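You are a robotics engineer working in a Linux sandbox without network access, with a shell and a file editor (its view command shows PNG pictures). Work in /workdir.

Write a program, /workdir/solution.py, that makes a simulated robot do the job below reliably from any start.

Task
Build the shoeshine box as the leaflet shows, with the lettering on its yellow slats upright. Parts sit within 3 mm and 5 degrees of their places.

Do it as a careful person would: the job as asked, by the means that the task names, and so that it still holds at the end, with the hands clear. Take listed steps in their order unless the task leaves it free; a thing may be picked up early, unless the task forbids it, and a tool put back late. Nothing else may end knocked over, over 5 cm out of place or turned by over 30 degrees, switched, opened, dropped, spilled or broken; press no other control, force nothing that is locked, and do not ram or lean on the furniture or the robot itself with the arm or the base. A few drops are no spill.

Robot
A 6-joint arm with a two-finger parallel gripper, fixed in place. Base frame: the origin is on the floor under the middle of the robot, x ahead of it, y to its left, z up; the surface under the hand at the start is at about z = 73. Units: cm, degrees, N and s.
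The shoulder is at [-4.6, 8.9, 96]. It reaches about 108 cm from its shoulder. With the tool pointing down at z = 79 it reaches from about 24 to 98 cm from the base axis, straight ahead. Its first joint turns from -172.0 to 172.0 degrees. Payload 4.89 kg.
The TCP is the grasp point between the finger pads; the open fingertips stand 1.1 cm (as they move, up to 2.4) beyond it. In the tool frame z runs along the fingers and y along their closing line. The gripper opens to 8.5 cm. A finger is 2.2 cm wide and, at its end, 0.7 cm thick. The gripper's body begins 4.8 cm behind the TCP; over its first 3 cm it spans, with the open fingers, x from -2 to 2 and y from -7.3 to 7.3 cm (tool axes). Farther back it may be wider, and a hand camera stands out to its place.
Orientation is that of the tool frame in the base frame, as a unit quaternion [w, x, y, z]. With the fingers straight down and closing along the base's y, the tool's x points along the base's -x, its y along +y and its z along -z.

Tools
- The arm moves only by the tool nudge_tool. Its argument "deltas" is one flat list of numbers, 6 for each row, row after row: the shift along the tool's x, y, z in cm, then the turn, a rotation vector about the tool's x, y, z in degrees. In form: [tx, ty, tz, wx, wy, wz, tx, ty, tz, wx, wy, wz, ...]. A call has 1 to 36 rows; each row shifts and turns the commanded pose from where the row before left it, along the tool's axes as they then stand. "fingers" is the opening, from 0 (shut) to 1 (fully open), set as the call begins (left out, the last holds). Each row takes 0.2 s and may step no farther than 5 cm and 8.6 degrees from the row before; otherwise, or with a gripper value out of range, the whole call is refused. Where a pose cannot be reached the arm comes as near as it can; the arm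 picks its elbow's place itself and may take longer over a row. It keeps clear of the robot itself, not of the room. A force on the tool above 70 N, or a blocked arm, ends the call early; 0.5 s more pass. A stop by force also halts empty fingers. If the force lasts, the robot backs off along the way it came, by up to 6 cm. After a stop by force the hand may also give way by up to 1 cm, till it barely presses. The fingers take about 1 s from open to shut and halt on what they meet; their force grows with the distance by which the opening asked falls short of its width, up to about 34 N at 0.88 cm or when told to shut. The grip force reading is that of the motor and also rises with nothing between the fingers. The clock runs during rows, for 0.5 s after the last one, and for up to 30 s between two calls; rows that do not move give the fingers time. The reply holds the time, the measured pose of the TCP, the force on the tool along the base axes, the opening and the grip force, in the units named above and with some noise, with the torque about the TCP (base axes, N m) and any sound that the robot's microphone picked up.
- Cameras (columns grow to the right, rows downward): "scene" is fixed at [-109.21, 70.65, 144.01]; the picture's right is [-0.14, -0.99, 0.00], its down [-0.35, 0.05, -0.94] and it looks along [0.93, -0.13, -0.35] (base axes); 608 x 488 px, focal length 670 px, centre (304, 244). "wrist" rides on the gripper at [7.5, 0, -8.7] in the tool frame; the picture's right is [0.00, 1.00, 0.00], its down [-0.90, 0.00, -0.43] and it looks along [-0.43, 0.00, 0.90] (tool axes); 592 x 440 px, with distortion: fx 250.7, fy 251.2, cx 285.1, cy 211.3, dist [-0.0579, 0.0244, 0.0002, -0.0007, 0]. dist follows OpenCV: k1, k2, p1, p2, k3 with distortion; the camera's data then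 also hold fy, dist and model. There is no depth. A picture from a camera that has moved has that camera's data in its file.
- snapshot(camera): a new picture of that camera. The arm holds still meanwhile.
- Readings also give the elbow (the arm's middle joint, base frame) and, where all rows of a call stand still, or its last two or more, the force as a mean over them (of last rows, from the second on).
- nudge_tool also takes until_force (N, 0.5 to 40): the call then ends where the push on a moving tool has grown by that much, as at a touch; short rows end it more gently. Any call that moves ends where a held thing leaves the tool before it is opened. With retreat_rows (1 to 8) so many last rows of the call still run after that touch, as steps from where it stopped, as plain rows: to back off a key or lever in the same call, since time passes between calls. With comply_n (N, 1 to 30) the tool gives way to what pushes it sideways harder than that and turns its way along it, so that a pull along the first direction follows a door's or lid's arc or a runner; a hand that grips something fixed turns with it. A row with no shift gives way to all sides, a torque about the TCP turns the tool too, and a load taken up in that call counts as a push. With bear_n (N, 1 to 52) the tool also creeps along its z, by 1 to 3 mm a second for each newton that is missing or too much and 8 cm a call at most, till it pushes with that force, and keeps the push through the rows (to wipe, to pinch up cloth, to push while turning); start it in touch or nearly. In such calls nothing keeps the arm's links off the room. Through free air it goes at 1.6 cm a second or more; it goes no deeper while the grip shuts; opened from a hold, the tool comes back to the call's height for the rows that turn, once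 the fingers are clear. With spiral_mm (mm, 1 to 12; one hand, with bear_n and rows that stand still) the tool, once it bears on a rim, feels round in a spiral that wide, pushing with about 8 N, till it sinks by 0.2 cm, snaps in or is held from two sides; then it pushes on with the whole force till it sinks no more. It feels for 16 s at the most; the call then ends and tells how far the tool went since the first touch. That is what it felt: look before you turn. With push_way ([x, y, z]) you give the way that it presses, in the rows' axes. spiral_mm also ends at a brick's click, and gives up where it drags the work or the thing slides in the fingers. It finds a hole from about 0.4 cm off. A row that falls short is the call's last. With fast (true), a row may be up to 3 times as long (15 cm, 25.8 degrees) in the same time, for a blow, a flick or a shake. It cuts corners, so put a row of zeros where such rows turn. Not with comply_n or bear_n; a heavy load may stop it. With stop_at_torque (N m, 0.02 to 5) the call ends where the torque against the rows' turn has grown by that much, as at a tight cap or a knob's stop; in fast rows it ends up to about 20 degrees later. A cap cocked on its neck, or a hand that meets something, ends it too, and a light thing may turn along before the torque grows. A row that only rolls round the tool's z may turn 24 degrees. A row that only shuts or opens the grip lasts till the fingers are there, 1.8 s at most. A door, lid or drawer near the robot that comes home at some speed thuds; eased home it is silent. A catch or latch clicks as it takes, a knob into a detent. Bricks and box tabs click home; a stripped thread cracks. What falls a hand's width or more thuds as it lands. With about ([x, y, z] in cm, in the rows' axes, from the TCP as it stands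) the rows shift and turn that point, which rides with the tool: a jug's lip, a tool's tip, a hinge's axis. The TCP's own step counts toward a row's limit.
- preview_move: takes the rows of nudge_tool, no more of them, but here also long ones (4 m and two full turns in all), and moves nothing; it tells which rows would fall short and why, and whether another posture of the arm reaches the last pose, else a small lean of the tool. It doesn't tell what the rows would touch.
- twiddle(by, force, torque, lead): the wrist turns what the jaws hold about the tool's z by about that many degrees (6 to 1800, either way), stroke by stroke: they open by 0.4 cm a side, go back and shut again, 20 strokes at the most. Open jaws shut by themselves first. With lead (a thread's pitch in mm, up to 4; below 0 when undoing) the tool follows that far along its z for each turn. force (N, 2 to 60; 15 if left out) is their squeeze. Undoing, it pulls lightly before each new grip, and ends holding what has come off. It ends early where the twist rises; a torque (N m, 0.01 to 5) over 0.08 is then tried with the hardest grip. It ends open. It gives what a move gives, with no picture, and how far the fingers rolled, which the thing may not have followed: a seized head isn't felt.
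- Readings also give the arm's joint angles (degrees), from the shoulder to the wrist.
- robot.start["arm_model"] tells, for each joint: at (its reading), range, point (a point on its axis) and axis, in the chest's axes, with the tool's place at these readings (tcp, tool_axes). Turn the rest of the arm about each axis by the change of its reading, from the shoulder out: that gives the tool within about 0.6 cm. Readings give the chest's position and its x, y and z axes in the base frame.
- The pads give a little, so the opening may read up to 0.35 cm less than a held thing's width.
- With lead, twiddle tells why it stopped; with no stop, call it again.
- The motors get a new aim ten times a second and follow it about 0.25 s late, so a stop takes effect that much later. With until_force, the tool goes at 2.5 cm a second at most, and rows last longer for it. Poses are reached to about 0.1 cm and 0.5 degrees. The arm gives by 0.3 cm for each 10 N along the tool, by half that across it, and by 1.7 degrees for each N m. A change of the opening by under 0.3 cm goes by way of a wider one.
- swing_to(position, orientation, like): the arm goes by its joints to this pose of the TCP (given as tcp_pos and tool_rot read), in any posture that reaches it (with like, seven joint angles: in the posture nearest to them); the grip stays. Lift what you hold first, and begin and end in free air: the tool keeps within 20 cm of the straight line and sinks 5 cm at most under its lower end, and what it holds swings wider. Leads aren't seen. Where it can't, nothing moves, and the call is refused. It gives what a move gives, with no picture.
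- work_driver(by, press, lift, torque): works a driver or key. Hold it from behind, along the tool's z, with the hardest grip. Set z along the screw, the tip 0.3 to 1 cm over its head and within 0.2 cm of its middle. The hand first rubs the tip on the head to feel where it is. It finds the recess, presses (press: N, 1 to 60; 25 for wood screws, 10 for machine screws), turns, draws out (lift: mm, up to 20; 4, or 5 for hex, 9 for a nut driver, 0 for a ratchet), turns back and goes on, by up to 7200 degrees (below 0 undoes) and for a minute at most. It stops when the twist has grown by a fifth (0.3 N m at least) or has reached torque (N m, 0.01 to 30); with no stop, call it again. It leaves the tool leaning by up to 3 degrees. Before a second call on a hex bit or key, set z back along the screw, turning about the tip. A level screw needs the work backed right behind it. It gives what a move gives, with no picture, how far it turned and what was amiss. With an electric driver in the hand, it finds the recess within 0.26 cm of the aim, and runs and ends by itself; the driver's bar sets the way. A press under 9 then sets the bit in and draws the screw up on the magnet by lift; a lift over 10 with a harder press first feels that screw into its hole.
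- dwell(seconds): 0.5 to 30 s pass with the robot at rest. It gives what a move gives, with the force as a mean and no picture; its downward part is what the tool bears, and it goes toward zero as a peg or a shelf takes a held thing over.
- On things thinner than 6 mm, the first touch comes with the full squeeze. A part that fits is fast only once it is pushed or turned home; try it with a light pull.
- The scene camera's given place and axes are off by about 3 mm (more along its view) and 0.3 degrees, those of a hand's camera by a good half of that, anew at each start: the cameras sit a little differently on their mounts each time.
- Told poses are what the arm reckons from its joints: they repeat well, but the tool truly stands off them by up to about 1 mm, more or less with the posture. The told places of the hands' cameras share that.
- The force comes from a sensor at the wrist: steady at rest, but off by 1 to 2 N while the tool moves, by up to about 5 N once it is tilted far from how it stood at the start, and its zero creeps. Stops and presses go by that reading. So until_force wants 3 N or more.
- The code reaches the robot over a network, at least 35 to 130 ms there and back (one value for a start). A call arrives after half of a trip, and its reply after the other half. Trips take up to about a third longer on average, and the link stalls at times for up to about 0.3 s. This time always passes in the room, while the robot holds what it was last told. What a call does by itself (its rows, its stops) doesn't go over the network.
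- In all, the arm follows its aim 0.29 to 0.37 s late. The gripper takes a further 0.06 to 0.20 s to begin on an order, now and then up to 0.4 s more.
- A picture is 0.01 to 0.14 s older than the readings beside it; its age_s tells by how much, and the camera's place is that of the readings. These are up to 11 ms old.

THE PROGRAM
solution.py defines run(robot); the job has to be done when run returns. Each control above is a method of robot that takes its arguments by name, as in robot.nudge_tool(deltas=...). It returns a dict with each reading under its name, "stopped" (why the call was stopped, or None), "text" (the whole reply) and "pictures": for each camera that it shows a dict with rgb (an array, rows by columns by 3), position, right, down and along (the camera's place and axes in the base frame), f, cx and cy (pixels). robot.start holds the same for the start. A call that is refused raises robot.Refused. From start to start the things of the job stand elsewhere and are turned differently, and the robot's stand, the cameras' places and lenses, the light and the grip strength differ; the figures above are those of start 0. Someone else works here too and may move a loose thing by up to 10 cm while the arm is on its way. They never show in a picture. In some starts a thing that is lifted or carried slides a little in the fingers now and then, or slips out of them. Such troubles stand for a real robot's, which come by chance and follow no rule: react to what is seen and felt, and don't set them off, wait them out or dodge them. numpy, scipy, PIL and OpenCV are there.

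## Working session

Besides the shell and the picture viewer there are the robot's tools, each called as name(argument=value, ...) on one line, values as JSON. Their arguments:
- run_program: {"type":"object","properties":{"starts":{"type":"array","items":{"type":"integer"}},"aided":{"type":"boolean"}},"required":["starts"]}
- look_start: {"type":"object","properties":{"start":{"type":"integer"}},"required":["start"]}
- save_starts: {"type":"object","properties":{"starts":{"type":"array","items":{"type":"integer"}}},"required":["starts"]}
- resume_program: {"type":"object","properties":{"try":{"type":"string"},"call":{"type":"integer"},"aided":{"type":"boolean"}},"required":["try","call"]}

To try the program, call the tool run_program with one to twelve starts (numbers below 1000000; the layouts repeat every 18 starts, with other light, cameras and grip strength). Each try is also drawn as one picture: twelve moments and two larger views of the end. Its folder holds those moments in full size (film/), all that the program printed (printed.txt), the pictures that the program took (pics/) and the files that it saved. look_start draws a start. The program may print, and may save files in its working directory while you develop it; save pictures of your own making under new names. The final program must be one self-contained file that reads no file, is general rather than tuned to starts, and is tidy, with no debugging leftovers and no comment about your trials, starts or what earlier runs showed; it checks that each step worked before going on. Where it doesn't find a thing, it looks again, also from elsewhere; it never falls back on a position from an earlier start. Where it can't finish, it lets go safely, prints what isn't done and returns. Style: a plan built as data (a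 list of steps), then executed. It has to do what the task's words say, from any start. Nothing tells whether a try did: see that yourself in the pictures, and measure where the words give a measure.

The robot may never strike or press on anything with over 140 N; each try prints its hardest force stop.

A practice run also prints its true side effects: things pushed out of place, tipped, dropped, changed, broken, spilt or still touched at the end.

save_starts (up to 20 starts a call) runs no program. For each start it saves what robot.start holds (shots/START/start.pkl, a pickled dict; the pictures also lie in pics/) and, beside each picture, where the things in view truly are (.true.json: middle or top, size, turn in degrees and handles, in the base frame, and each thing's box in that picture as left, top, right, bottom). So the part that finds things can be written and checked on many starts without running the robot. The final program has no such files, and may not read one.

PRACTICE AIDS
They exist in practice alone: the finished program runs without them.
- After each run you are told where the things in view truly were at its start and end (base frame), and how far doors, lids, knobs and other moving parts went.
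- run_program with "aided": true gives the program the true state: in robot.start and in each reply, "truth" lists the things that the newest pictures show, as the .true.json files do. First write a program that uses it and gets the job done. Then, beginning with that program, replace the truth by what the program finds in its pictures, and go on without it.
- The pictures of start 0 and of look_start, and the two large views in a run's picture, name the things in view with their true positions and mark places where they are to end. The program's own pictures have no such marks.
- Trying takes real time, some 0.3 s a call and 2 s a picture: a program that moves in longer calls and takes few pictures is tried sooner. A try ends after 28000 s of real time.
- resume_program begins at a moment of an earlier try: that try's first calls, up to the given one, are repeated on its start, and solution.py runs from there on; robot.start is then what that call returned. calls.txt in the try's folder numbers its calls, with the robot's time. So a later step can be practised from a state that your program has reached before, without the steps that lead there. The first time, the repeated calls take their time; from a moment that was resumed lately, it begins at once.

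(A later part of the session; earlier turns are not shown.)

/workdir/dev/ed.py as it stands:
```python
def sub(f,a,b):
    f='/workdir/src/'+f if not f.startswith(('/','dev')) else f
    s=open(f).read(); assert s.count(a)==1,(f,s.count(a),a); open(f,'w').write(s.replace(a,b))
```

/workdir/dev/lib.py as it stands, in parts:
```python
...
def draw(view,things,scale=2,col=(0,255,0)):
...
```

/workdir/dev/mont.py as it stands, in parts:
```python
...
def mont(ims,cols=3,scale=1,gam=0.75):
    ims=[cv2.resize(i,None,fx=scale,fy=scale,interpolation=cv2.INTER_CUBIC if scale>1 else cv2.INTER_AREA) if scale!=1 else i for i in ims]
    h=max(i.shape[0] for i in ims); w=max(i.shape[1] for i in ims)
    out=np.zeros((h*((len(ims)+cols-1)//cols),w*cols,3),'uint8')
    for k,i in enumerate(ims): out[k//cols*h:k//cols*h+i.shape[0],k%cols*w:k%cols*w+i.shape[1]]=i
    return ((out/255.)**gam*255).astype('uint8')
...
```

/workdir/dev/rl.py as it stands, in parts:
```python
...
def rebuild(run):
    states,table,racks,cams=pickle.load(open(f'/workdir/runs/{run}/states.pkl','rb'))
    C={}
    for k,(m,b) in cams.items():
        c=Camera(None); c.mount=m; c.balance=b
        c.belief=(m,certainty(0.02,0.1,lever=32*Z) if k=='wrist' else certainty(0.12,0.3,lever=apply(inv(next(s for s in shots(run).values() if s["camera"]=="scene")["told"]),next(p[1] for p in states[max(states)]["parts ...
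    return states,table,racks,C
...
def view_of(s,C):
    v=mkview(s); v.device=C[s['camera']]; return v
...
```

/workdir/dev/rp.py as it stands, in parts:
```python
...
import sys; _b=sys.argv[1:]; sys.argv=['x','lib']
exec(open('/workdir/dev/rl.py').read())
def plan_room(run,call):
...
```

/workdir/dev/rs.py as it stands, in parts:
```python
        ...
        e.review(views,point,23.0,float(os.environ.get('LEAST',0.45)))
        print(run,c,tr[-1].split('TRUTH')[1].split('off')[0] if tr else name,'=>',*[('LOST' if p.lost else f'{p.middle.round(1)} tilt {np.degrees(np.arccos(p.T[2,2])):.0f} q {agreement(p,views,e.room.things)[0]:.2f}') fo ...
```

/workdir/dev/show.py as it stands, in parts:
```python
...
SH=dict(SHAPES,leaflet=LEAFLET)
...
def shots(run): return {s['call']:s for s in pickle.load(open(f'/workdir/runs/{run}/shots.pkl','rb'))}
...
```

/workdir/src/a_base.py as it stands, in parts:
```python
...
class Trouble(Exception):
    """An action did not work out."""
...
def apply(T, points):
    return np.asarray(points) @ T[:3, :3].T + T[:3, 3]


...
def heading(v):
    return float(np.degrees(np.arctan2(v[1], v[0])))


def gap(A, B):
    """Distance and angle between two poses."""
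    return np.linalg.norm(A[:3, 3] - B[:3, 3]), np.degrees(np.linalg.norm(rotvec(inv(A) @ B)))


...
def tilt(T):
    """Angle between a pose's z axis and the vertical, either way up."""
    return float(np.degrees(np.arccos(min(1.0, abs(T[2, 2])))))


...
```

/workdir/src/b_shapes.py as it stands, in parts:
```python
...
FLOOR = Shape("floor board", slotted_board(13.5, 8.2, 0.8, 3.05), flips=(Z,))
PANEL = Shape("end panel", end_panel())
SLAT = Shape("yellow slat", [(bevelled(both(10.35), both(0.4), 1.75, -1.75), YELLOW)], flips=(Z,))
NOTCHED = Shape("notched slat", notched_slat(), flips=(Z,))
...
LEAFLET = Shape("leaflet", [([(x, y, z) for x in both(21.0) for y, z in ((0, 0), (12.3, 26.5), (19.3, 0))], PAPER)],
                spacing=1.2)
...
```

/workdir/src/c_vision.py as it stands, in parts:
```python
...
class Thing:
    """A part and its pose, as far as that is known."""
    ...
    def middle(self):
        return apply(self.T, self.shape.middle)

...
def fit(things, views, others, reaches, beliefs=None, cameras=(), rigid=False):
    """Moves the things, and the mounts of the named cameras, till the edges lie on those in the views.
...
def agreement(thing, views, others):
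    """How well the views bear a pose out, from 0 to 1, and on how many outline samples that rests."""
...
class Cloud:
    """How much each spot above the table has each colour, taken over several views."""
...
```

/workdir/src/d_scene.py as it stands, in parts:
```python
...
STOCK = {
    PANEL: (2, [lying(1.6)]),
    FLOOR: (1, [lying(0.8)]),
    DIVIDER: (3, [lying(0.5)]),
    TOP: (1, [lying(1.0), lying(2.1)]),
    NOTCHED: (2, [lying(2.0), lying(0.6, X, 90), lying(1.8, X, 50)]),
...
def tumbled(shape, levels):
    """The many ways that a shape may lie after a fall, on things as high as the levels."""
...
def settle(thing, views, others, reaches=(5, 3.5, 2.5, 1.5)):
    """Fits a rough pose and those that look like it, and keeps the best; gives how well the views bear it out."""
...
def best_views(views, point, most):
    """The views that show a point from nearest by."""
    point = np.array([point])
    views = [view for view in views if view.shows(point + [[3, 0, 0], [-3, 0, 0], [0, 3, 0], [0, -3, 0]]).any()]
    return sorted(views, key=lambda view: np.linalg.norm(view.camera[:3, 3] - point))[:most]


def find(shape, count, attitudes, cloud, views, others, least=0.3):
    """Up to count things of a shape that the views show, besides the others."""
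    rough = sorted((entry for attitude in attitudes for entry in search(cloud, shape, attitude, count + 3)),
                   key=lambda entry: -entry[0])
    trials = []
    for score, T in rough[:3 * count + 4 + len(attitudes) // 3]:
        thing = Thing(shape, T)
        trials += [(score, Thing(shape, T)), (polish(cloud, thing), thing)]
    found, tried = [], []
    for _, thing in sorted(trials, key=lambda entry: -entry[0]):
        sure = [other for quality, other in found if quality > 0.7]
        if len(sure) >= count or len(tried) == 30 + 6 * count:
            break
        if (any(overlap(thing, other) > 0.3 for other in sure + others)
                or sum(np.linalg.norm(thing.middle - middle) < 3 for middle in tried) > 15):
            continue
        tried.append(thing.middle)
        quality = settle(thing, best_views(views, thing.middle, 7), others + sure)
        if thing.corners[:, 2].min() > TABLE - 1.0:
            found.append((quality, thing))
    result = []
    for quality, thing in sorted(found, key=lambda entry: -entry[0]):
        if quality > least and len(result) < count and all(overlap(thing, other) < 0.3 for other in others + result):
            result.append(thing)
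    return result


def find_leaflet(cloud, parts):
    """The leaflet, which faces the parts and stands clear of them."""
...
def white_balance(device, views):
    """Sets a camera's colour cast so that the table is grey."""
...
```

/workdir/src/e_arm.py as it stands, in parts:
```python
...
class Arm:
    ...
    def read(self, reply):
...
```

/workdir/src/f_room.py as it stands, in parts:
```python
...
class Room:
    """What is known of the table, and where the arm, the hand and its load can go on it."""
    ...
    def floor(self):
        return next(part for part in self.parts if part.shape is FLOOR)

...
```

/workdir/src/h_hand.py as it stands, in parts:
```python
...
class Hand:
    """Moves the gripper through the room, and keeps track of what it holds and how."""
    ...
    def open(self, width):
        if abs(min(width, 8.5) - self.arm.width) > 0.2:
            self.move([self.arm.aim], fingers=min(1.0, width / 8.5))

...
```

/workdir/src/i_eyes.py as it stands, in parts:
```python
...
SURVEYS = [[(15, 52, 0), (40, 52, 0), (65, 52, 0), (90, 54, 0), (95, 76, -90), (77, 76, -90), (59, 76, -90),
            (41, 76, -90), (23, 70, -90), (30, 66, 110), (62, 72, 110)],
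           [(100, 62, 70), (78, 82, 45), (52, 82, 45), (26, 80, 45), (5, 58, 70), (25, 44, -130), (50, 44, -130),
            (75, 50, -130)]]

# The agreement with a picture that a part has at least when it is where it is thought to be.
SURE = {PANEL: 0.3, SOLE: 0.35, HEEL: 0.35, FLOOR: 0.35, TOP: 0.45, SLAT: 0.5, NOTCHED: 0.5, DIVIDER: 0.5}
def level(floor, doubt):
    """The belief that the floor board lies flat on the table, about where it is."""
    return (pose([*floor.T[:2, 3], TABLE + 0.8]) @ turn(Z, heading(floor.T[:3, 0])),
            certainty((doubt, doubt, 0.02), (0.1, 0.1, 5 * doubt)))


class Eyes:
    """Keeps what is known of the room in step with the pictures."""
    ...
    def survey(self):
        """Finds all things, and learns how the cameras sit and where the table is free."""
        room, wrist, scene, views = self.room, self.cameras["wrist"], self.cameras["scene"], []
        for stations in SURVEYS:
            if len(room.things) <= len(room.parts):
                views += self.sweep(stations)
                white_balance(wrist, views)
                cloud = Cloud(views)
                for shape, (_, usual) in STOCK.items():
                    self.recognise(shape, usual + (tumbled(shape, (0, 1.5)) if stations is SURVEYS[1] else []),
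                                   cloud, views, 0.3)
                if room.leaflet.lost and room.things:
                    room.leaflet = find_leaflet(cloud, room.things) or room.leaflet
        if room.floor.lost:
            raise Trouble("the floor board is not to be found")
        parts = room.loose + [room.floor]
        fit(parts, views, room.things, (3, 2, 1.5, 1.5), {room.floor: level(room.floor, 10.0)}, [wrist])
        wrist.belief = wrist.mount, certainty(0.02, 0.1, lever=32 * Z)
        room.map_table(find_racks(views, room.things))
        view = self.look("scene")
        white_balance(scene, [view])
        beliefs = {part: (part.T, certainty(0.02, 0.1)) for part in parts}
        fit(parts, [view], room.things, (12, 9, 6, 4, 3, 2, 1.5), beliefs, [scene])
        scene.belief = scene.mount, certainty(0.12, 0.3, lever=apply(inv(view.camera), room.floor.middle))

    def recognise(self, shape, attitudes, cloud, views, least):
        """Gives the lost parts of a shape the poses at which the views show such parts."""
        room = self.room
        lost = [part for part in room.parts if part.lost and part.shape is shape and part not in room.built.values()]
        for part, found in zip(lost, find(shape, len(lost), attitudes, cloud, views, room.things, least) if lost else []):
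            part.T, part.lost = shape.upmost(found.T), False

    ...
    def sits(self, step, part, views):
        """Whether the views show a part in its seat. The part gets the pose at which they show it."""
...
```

View /workdir/v/show.png

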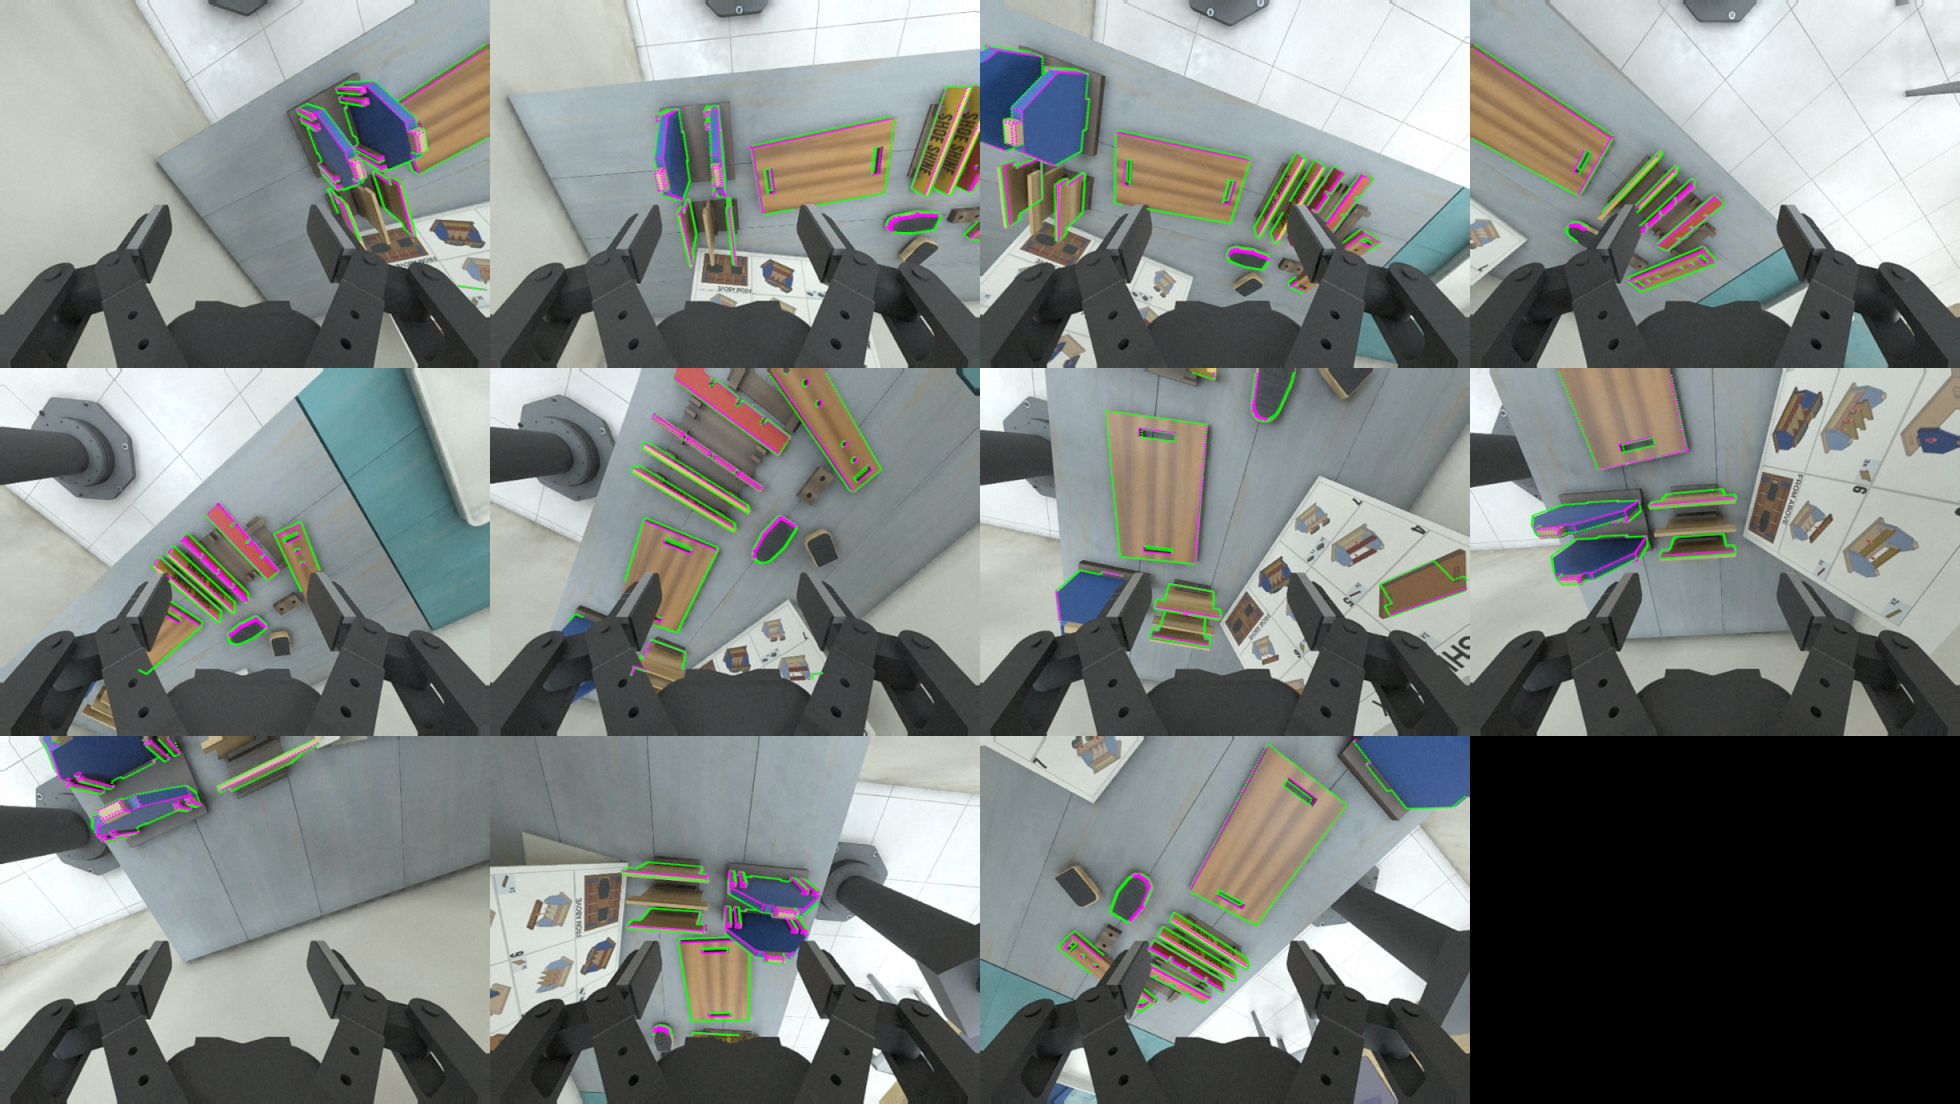

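```bash
cd /workdir && cp -r src old/src_020 && cat > /tmp/e.py <<'EOF'
exec(open('dev/ed.py').read())
sub('i_eyes.py','''        for stations in SURVEYS:
            if len(room.things) <= len(room.parts):
                views += self.sweep(stations)
                white_balance(wrist, views)
                cloud = Cloud(views)
                for shape, (_, usual) in STOCK.items():
                    self.recognise(shape, usual + (tumbled(shape, (0, 1.5)) if stations is SURVEYS[1] else []),
                                   cloud, views, 0.3)
                if room.leaflet.lost and room.things:
                    room.leaflet = find_leaflet(cloud, room.things) or room.leaflet
        if room.floor.lost:
            raise Trouble("the floor board is not to be found")
        parts = room.loose + [room.floor]
        fit(parts, views, room.things, (3, 2, 1.5, 1.5), {room.floor: level(room.floor, 10.0)}, [wrist])
        wrist.belief''','''        for stations in SURVEYS:
            if len(room.things) <= len(room.parts):
                views += self.sweep(stations)
                white_balance(wrist, views)
                for shapes in (BOLD, STOCK):
                    self.take_stock(shapes, views, stations is not SURVEYS[0])
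        if room.floor.lost:
            raise Trouble("the floor board is not to be found")
        parts = room.loose + [room.floor]
        wrist.belief''')
sub('i_eyes.py','''    def recognise(self''','''    def take_stock(self, shapes, views, thorough):
        """Finds parts of these shapes and the leaflet, and by them how the hand camera sits."""
        room = self.room
        cloud = Cloud(views, without=[] if room.leaflet.lost else [room.leaflet])
        for shape in shapes:
            self.recognise(shape, STOCK[shape][1] + (tumbled(shape, (0, 1.5)) if thorough else []), cloud, views, 0.3)
        parts = [part for part in room.parts if not part.lost]
        if parts and room.leaflet.lost:
            room.leaflet = find_leaflet(cloud, parts) or room.leaflet
        fit(parts, views, room.things, (3, 2, 1.5, 1.5), {} if room.floor.lost else {room.floor: level(room.floor, 10.0)},
            [self.cameras["wrist"]])

    def recognise(self''')
sub('i_eyes.py','''# The agreement with''','''# The parts that are told from the drawings on the leaflet even before that is found.
BOLD = (PANEL, FLOOR, NOTCHED, SLAT)

# The agreement with''')
sub('d_scene.py','''        quality = settle(thing, best_views(views, thing.middle, 7), others + sure)
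''','''        witnesses = best_views(views, thing.middle, 7)
        quality = settle(thing, witnesses, others + sure) * min(1.0, (len(witnesses) + 1) / 4)
''')
EOF
python /tmp/e.py && cat > dev/rv.py <<'EOF'
# replays the survey: rv.py RUN...
import sys; _b=sys.argv[1:]; sys.argv=['x','lib']
exec(open('/workdir/dev/rl.py').read())
for run in _b:
    try:
        S=shots(run); states,table,racks,C=rebuild(run)
    except Exception as ex:
        continue
    calls=sorted(S); first=next(c for c in calls if S[c]['camera']=='scene')
    if first>45 or first<15: continue
    old=states[calls[calls.index(first)+1]]
    arm=types.SimpleNamespace(tool=None,base=np.array([-4.6,8.9])); room=Room(arm); e=Eyes(None,Hand(arm,room))
    wr=[c for c in calls if c<first]; batches=[wr[:11],wr[11:]]; used=[]; V=[]
    def sweep(st):
        used.append(1); v=[view_of(S[c],e.cameras) for c in batches[len(used)-1]]; V.extend(v); return v
    e.sweep=sweep; e.look=lambda cam: view_of(S[first],e.cameras)
    t=time.time(); e.survey(); out=[]
    for p in room.parts+[room.leaflet]:
        if p.lost: out.append('LOST '+p.shape.name); continue
        olds=[Thing(p.shape,q[1]) for q in old['parts'] if q[0]==p.shape.name and q[1] is not None] or [Thing(LEAFLET,old['leaflet'])]
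        o=min(olds,key=lambda o:np.linalg.norm(o.middle-p.middle)); d=np.linalg.norm(o.middle-p.middle); a=min(gap(o.T@f,p.T)[1] for f in p.shape.flips)
        q=agreement(p,best_views(V,p.middle,7),room.things)[0]
        if p.shape is LEAFLET:
            if d>1.2 or a>3: out.append(f'leaflet d={d:.1f} a={a:.0f}')
        elif d>0.2 or a>3 or q<1.25*SURE[p.shape]: out.append(f'{p.shape.name} {p.middle.round(1)} d={d:.2f} a={a:.0f} q={q:.2f}')
    print(run,len(used),f'{time.time()-t:.0f}s',out,flush=True)
    if os.environ.get('V'):
        cv2.imwrite('/workdir/v/show.png',mont([draw(v,room.things,1) for v in V],4,0.8))
EOF
ls runs | wc -l; ls runs/*/states.pkl | wc -l; V=1 python dev/rv.py 020_start69
```

```text
90
54
020_start69 1 21s ['divider [68.5 41.3 77.6] d=4.78 a=0 q=0.81']
```

```bash
cd /workdir && R=($(ls runs/*/states.pkl | cut -d/ -f2)); n=${#R[@]}; (python dev/rv.py ${R[@]:0:27} > /tmp/a.txt 2>&1 & python dev/rv.py ${R[@]:27} > /tmp/b.txt 2>&1; wait); cat /tmp/a.txt /tmp/b.txt
```

```text
Still running in the background as job /tmp/bash_jobs.1000/62340ee74d8a (pid 7728).
```

```bash
cd /workdir && cat src/e_arm.py src/h_hand.py
```

```text
# ---------------------------------------------------------------- the arm

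class Arm:
    """Moves the tool by rows and keeps the newest readings."""

    def __init__(self, robot):
        self.robot = robot
        model = robot.start["arm_model"]
        self.used = [i for i, axis in enumerate(model["axis"]) if np.any(axis)]
        chest = pose(robot.start["chest position"], np.transpose(robot.start["chest axes"]))
        self.axes = unit(np.array(model["axis"])[self.used] @ chest[:3, :3].T)
        self.pivots = apply(chest, np.array(model["point"])[self.used])
        self.zero = np.radians(model["at"])[self.used]
        self.limits = np.radians(model["range"])[self.used]
        tool = Rotation.from_matrix(np.transpose(model["tool_axes"])).as_matrix()
        self.home = chest @ pose(model["tcp"], tool)
        self.base = self.pivots[0, :2]
        wrist = self.pivots[4] + self.axes[4] * ((self.pivots[5] - self.pivots[4]) @ self.axes[4])
        self.wrist, self.side = apply(inv(self.home), wrist), (wrist - self.pivots[0]) @ self.axes[1]
        self.balls = self.link_balls(wrist)
        self.read(robot.start)
        self.aim, self.stop = self.tool.copy(), ""

    def read(self, reply):
        w, x, y, z = reply["tool_rot"]
        self.reply = reply
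        self.tool = pose(reply["tcp_pos"], Rotation.from_quat([x, y, z, w]).as_matrix())
        self.joints = np.radians(reply["joint angles"])[self.used]
        self.width = reply["gripper_width"]
        self.force = np.array(reply.get("mean force", reply["force"]), float)
        self.torque = np.array(reply["ft_torque"], float)

    def link_balls(self, third):
        """Balls that fill the arm's links, as (link, middle, radius)."""
        _, shoulder, elbow, first, second, flange = self.pivots
        side = self.axes[1] * ((shoulder - elbow) @ self.axes[1])
        rods = [(1, shoulder, elbow + side, 6.0), (2, elbow, first, 4.6), (2, first - 3 * unit(second - first), second, 4.4),
                (4, second - 3 * unit(third - second), third, 4.4), (4, third - 3 * unit(flange - third), flange, 4.2)]
        return [(link, np.linspace(a, b, int(np.linalg.norm(b - a) / 4) + 2), radius) for link, a, b, radius in rods]

    def chain(self, joints):
        """The pose that each link has moved by, from the shoulder out."""
        links, T = [], np.eye(4)
        for axis, pivot, angle in zip(self.axes, self.pivots, joints - self.zero):
            R = matrix(axis * angle)
            T = T @ pose(pivot - R @ pivot, R)
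            links.append(T)
        return links

    def solve(self, T):
        """The joint angles that put the tool at a pose in the arm's usual posture, or None."""
        swing, roll = self.swing(T) - self.swing(self.home), self.polar(T)[6] - self.polar(self.home)[6]
        joints = self.zero + np.radians([swing, 0, 0, 0, 0, swing - roll])
        for _ in range(14):
            links = np.array(self.chain(joints))
            reached = links[-1] @ self.home
            miss = np.r_[T[:3, 3] - reached[:3, 3], 30 * cv2.Rodrigues(T[:3, :3] @ reached[:3, :3].T)[0].ravel()]
            if np.abs(miss).max() < 0.05:
                joints[5] = np.radians(wrap(np.degrees(joints[5])))
                low, high = np.degrees([joints - self.limits[:, 0], self.limits[:, 1] - joints])
                return joints if (low > [3, 3, 10, 3, 190, 3]).all() and (high > [3, 3, 7, 3, 12, 3]).all() else None
            axes = np.einsum("nij,nj->ni", links[:, :3, :3], self.axes)
            pivots = np.einsum("nij,nj->ni", links[:, :3, :3], self.pivots) + links[:, :3, 3]
            rates = np.c_[np.cross(axes, reached[:3, 3] - pivots), 30 * axes].T
            step = np.linalg.solve(rates.T @ rates + 0.5 * np.eye(6), rates.T @ miss)
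            joints = joints + step / max(1.0, np.abs(step).max() / 0.5)
        return None

    def body(self, joints):
        """The middles and radii of the balls that fill the arm."""
        links = self.chain(joints)
        return (np.vstack([apply(links[link], middles) for link, middles, _ in self.balls]),
                np.concatenate([np.full(len(middles), radius) for _, middles, radius in self.balls]))

    def swing(self, T):
        """The first joint's angle for a tool pose."""
        offset = apply(T, self.wrist)[:2] - self.base
        return heading(offset) - np.degrees(np.arcsin(min(1.0, self.side / np.linalg.norm(offset))))

    def polar(self, T):
        """Bearing, radius, height, lean and roll of a tool pose; the roll stays off the wrist's stop."""
        offset = T[:2, 3] - self.base
        lean, yaw = lean_and_yaw(T @ DOWN)
        swing = self.swing(T)
        return np.r_[heading(offset), np.linalg.norm(offset), T[2, 3], lean, wrap(yaw - swing) + swing]

    def from_polar(self, state):
        bearing, radius, height = np.radians(state[0]), state[1], state[2]
        xy = self.base + radius * np.array([np.cos(bearing), np.sin(bearing)])
        return hand_pose([*xy, height], state[6], state[3:6])

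    def arc(self, A, B):
        """Poses from A to B that go round the robot's base."""
        a, b = self.polar(A), self.polar(B)
        length = np.hypot(np.radians(b[0] - a[0]) * max(a[1], b[1]), np.linalg.norm((b - a)[1:3]))
        angle = np.hypot(b[6] - a[6], np.degrees(np.linalg.norm((b - a)[3:6])))
        n = int(max(length / 3.5, angle / 7.0)) + 1
        return [self.from_polar(a + (b - a) * k / n) for k in range(1, n + 1)]

    @staticmethod
    def line(A, B, step=3.0):
        distance, angle = gap(A, B)
        n = int(max(distance / step, angle / (2.0 * step))) + 1
        way, spin = B[:3, 3] - A[:3, 3], rotvec(inv(A) @ B)
        return [pose(A[:3, 3] + way * k / n, A[:3, :3] @ matrix(spin * k / n)) for k in range(1, n + 1)]

    def follow(self, path, **options):
        """Runs through the poses; tells whether the last one was reached without a stop."""
        self.stop = ""
        for first in range(0, len(path), 36):
            poses = [self.aim] + path[first:first + 36]
            steps = [inv(here) @ there for here, there in zip(poses, poses[1:])]
            rows = [float(value) for step in steps for value in (*step[:3, 3], *np.degrees(rotvec(step)))]
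            try:
                self.read(self.robot.nudge_tool(deltas=rows, **options))
            except self.robot.Refused as refusal:
                raise Trouble(f"a move was refused: {refusal}") from refusal
            self.aim, self.stop = poses[-1], self.reply["stopped"] or ""
            distance, angle = gap(self.tool, self.aim)
            if "row's line" in self.stop:
                poses = [T for here, there in zip(poses, poses[1:]) for T in self.line(here, there, 0.04)]
                self.aim = min(poses, key=lambda T: np.dot(gap(T, self.tool), (1.0, 0.02)))
                return False
            if self.stop or distance > 3.0 or angle > 8.0:
                self.aim = self.tool.copy()
                return False
        return True

    def rest(self, rows=3, **options):
        return self.follow([self.aim] * rows, **options)

    def trim(self):
        """In free air, takes out what a stop has left between the pose asked for and the pose reached."""
        for _ in range(2):
            goal, (distance, angle) = self.aim, gap(self.tool, self.aim)
            if distance < 0.17 and angle < 0.55:
                break
            self.aim = pose(self.tool[:3, 3], (self.tool if angle >= 0.55 else goal)[:3, :3])
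            self.follow(self.line(self.aim, goal) + [goal])


# ---------------------------------------------------------------- the hand

class Hand:
    """Moves the gripper through the room, and keeps track of what it holds and how."""

    def __init__(self, arm, room):
        self.arm, self.room = arm, room
        self.held = self.grip = None

    def move(self, path, **options):
        """Runs along a path; tells whether its end was reached."""
        arm, held = self.arm, self.held
        arrived = arm.follow(path, **options)
        if held:
            if "left the tool" in arm.stop:
                arm.rest()
            held.T = arm.tool @ self.grip.hold
            if arm.width < 0.25:
                self.held, held.lost = None, True
                raise Trouble(f"the {held.shape.name} slipped out of the fingers")
            if abs(arm.width - self.grip.width) > 0.8:
                self.grip.width, self.grip.bite = arm.width, 0.0
                raise Trouble(f"the {held.shape.name} turned in the fingers")
        return arrived

    def go(self, T, step=3.0):
        return self.move(self.arm.line(self.arm.aim, T, step) + [T])

    def creep(self, T, step=0.5, force=6.0):
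        """Moves in a line till the hand gets there or touches something."""
        return self.move(self.arm.line(self.arm.aim, T, step), until_force=force)

    def open(self, width):
        if abs(min(width, 8.5) - self.arm.width) > 0.2:
            self.move([self.arm.aim], fingers=min(1.0, width / 8.5))

    def travel(self, T, opening=8.5):
        """Goes to a pose by a clear way, and feels its way down to it."""
        arm = self.arm
        load = (self.held, self.grip.hold) if self.held else ()
        across, down = self.room.route(arm.aim, T, (arm.width, arm.width if load else opening), *load)
        if not self.move(across):
            raise Trouble("the arm was stopped on its way")
        if not load:
            self.open(opening)
        if not self.move(down + [T], until_force=9.0):
            raise Trouble("the hand met something on its way")
        arm.trim()

    def align(self, T, point):
        """Brings a point that rides with the tool to where it is at the pose T, as seen from above."""
        arm = self.arm
        arrived = self.move(arm.line(arm.aim, T, 0.5) + [T], until_force=6.0)
        for _ in range(3):
            miss = apply(T, point) - apply(arm.tool, point)
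            if arrived and np.linalg.norm(miss[:2]) > 0.05:
                self.move([pose(0.8 * miss) @ arm.aim] * 2)
        return arrived

    def press(self, goal):
        """Lowers the tool to a pose and pushes there."""
        arm = self.arm
        self.move([arm.aim] * 3)
        idle, push, free_below = arm.force[2], 0.0, np.inf
        for _ in range(14):
            above = arm.aim[2, 3] - goal[2, 3]
            if 0.4 < above < free_below and push < 3:
                self.creep(raised(arm.aim, -above - 0.2), 0.2, 9.0)
                self.move([arm.aim] * 3)
                free_below = arm.aim[2, 3] - goal[2, 3] - 0.7
            else:
                deeper = raised(arm.aim, -0.25)
                self.move(arm.line(arm.aim, deeper, 0.1) + [deeper] * 3)
            push = arm.force[2] - idle
            if push > 10 or arm.tool[2, 3] < goal[2, 3] - 1.0:
                break

    def close_on(self, thing, grip):
        """Shuts the fingers on a thing that lies between them; only lightly if it is to swing."""
        arm = self.arm
        arm.follow([arm.aim], fingers=(grip.width - 0.17) / 8.5 if grip.swings else 0.0)
        arm.rest()
        if not -0.85 < arm.width - grip.width < 0.5 or arm.width < 0.25:
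            self.open(grip.opening)
            thing.lost = True
            raise Trouble(f"the fingers missed the {thing.shape.name}")
        miss = inv(arm.tool) @ thing.T @ grip.hand
        self.held = thing
        self.grip = replace(grip, hold=shift(x=miss[0, 3], z=miss[2, 3]) @ grip.hold, width=arm.width,
                            bite=grip.bite - miss[2, 3])

    def release(self, spread=0.9):
        """Opens the fingers and draws them back."""
        self.held = None
        self.open(self.arm.width + spread)
        self.back_off()

    def back_off(self):
        arm = self.arm
        for T in (arm.aim @ shift(z=-6), arm.aim @ shift(z=-4), raised(arm.aim, 3)):
            if arm.solve(T) is not None:
                self.go(T, 1.5)
                break
```

```bash
cd /workdir; cat /tmp/bash_jobs.1000/62340ee74d8a/rc 2>/dev/null; cat /tmp/a.txt /tmp/b.txt; grep -n "take_stock" src/i_eyes.py
```

```text
0
014_start18 1 19s []
014_start20 1 22s ['sole tread [42.5 74.4 74.1] d=0.65 a=11 q=0.48']
014_start21 1 20s []
014_start25 1 30s []
014_start28 1 25s []
014_start30 1 23s []
015_start36 1 18s []
015_start37 1 20s []
015_start38 1 27s []
015_start39 1 21s []
015_start40 1 21s []
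015_start41 1 19s []
015_start42 1 26s []
015_start43 1 30s []
016_start46 1 26s []
016_start47 1 33s []
016_start49 1 24s []
016_start50 1 22s []
017_start54 1 18s []
017_start55 2 95s []
017_start56 1 28s ['sole tread [42.5 74.2 74.2] d=0.40 a=2 q=0.61']
017_start57 1 24s []
017_start58 1 27s ['heel tread [16.2 82.9 74.7] d=0.08 a=4 q=0.62']
017_start59 1 18s []
017_start60 1 20s ['yellow slat [34.5 45.1 73.4] d=0.16 a=8 q=0.77']
017_start61 1 27s ['top board [ 6.3 73.4 75.1] d=0.55 a=16 q=0.68', 'notched slat [ 6.1 67.  74.4] d=0.08 a=1 q=0.61', 'sole tread [40.2 58.5 74.1] d=0.03 a=1 q=0.44']
017_start62 2 101s ['heel tread [72.5 57.  76.3] d=44.05 a=132 q=0.43', 'leaflet d=7.8 a=2']
017_start63 2 80s []
017_start64 1 25s []
017_start65 1 28s []
018_start54 1 17s []
018_start55 1 19s []
018_start56 1 27s ['sole tread [42.5 74.1 74.2] d=0.39 a=2 q=0.61']
018_start57 1 24s ['heel tread [39.  93.6 74.5] d=0.10 a=180 q=0.69']
018_start58 1 29s []
018_start59 1 20s []
019_start46 1 28s []
019_start55 2 87s ['heel tread [21.5 85.7 74.4] d=0.09 a=179 q=0.71']
019_start56 1 27s ['sole tread [42.5 74.1 74.2] d=0.39 a=2 q=0.62']
019_start58 1 29s []
019_start64 1 24s []
019_start65 1 25s []
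020_start66 1 20s []
020_start67 1 29s []
020_start68 1 26s []
020_start69 1 22s ['divider [68.5 41.3 77.6] d=4.78 a=0 q=0.81']
020_start70 1 24s []
020_start71 1 17s []
020_start72 1 16s []
020_start75 1 18s []
020_start77 1 19s []
020_start78 1 25s []
020_start79 1 17s ['notched slat [ 6.1 66.9 74.2] d=0.15 a=7 q=0.82']
020_start81 2 88s ['LOST heel tread']
77:                    self.take_stock(shapes, views, stations is not SURVEYS[0])
89:    def take_stock(self, shapes, views, thorough):
```

```bash
cd /workdir && for r in 017_start55 017_start62 017_start63 019_start55 020_start81 018_start57; do grep -m1 survey runs/$r/log.txt | cut -c1-40; done; cat > dev/rv2.py <<'EOF'
# candidates in the first survey: rv2.py NAME RUN...
import sys; _b=sys.argv[2:]; _n=sys.argv[1]; sys.argv=['x','lib']
exec(open('/workdir/dev/rl.py').read())
_settle=settle
def settle(thing,views,others,*a):
    T0=thing.T; q=_settle(thing,views,others,*a)
    if _n in thing.shape.name and os.environ.get('Q'): print('   ',thing.shape.name,apply(T0,thing.shape.middle).round(1),thing.middle.round(1),round(heading(thing.T[:3,0])),round(tilt(thing.T)),round(q,2),len(views))
    return q
for run in _b:
    S=shots(run); states,table,racks,C=rebuild(run)
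    calls=sorted(S); first=next(c for c in calls if S[c]['camera']=='scene'); old=states[calls[calls.index(first)+1]]
    arm=types.SimpleNamespace(tool=None,base=np.array([-4.6,8.9])); room=Room(arm); e=Eyes(None,Hand(arm,room))
    V=[view_of(S[c],e.cameras) for c in calls if c<first][:11]; white_balance(e.cameras['wrist'],V)
    for shapes in (BOLD,STOCK): e.take_stock(shapes,V,False)
    print(run,'lost',[p.shape.name for p in room.parts+[room.leaflet] if p.lost],'old',[(apply(q[1],SH[q[0]].middle).round(1),round(heading(q[1][:3,0]))) for q in old['parts'] if _n in q[0]], 'leaflet',room.leaflet.T[:2,3],old['leaflet'][:2,3])
    cv2.imwrite('/workdir/v/show.png',mont([draw(v,room.things,1) for v in V],4,0.8))
EOF
Q=1 python dev/rv2.py heel 017_start55 017_start63 020_start81 017_start62
```

```text
[23] survey 14 [(array([-0.14,  0.2 , -0
[23] survey 14 [(array([-0.13,  0.12,  0
[39] survey 14 [(array([-0.  , -0.1 ,  0
[23] survey 14 [(array([-0.15,  0.19, -0
[23] survey 14 [(array([ 0.11, -0.03, -0
[23] survey 14 [(array([0.01, 0.  , 0.08
    heel tread [14.7 64.4 74.4] [15.1 64.4 75.2] -123 18 0.05 6
    heel tread [14.6 64.2 74.6] [15.  63.9 75.5] -127 15 0.05 6
    heel tread [14.7 64.5 74.4] [15.  64.9 74.7] -126 15 0.07 6
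    heel tread [14.9 63.7 75. ] [14.8 63.6 75.8] -134 21 0.05 6
    heel tread [65.4 41.4 74.5] [65.6 41.5 75.1] -167 19 0.13 7
    heel tread [10.8 60.4 74.2] [11.1 60.6 74.9] -136 9 0.06 6
    heel tread [10.9 60.2 74.4] [11.  60.6 74.9] -135 10 0.06 6
    heel tread [10.1 59.4 75. ] [10.3 59.3 75.4] -142 9 0.07 6
    heel tread [65.2 41.7 74.4] [65.5 41.8 75. ] -172 8 0.13 7
    heel tread [10.3 59.4 75. ] [10.3 59.3 75.3] -143 13 0.06 6
017_start55 lost ['heel tread'] old [(array([21.7, 85.7, 74.4]), 168)] leaflet [58.886 54.928] [58.886 54.928]
    heel tread [35.5 73.7 74.4] [35.9 74.  73.5] -36 10 0.09 7
    heel tread [35.8 73.9 73.9] [35.7 74.6 72.7] -37 33 0.14 7
    heel tread [35.7 74.  73.9] [35.7 74.5 72.7] -38 29 0.13 7
    heel tread [35.5 73.7 75. ] [35.2 73.8 74.5] -36 14 0.1 7
    heel tread [34.1 86.3 73.9] [33.9 86.1 73.6] -1 20 0.18 6
    heel tread [89.4 74.3 74.4] [89.5 74.5 74.6] 24 1 0.0 2
    heel tread [89.2 74.  75. ] [89.2 73.9 74.9] 23 12 0.0 2
    heel tread [89.3 74.  75. ] [89.3 74.  75. ] 23 11 0.0 2
    heel tread [89.4 74.3 75. ] [89.4 74.2 74.9] 24 0 0.0 2
    heel tread [34.  86.1 74.4] [34.  86.  73.9] 179 2 0.21 6
017_start63 lost ['heel tread'] old [(array([34.1, 90.8, 74.5]), -179)] leaflet [58.405 72.942] [58.405 72.942]
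    heel tread [36.  73.7 74.4] [36.1 74.  73.6] -35 21 0.16 7
    heel tread [35.9 73.9 73.8] [35.6 74.7 71.9] 147 23 0.2 7
    heel tread [36.  73.8 73.9] [35.7 74.4 72.4] -38 12 0.12 7
    heel tread [35.5 73.7 75. ] [35.5 74.6 72.1] 140 18 0.2 7
    heel tread [34.  86.4 74.1] [33.9 86.2 73.5] 178 16 0.23 6
    heel tread [88.7 73.8 75.1] [88.7 73.8 75.1] 20 26 0.0 2
    heel tread [89.4 74.3 74.4] [89.4 74.4 74.5] 24 0 0.0 2
    heel tread [88.9 73.8 75. ] [88.9 73.8 75. ] 24 0 0.0 2
    heel tread [34.  86.1 74.4] [34.1 85.9 74.2] 179 6 0.25 6
    heel tread [89.7 74.2 74.3] [89.7 74.2 74.3] 23 8 0.0 2
020_start81 lost ['heel tread'] old [(array([34.2, 90.9, 74.5]), -178)] leaflet [58.405 72.942] [58.405 72.942]
    heel tread [21.4 67.5 75.4] [21.2 67.6 75.8] -134 2 0.03 6
    heel tread [21.3 67.6 75.2] [21.1 67.5 75.7] -134 7 0.03 6
    heel tread [21.3 67.9 75. ] [21.6 68.2 75.2] -122 13 0.04 6
    heel tread [21.3 67.9 74.4] [21.2 68.2 73.7] -121 12 0.07 6
    heel tread [16.9 62.7 75. ] [16.8 63.3 74.5] -133 9 0.05 6
    heel tread [16.8 62.9 75. ] [16.8 63.3 74.7] -134 8 0.04 6
017_start62 lost ['heel tread'] old [(array([40.4, 87.1, 74.5]), 26)] leaflet [54.513 71.539] [59.996 66.521]
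```

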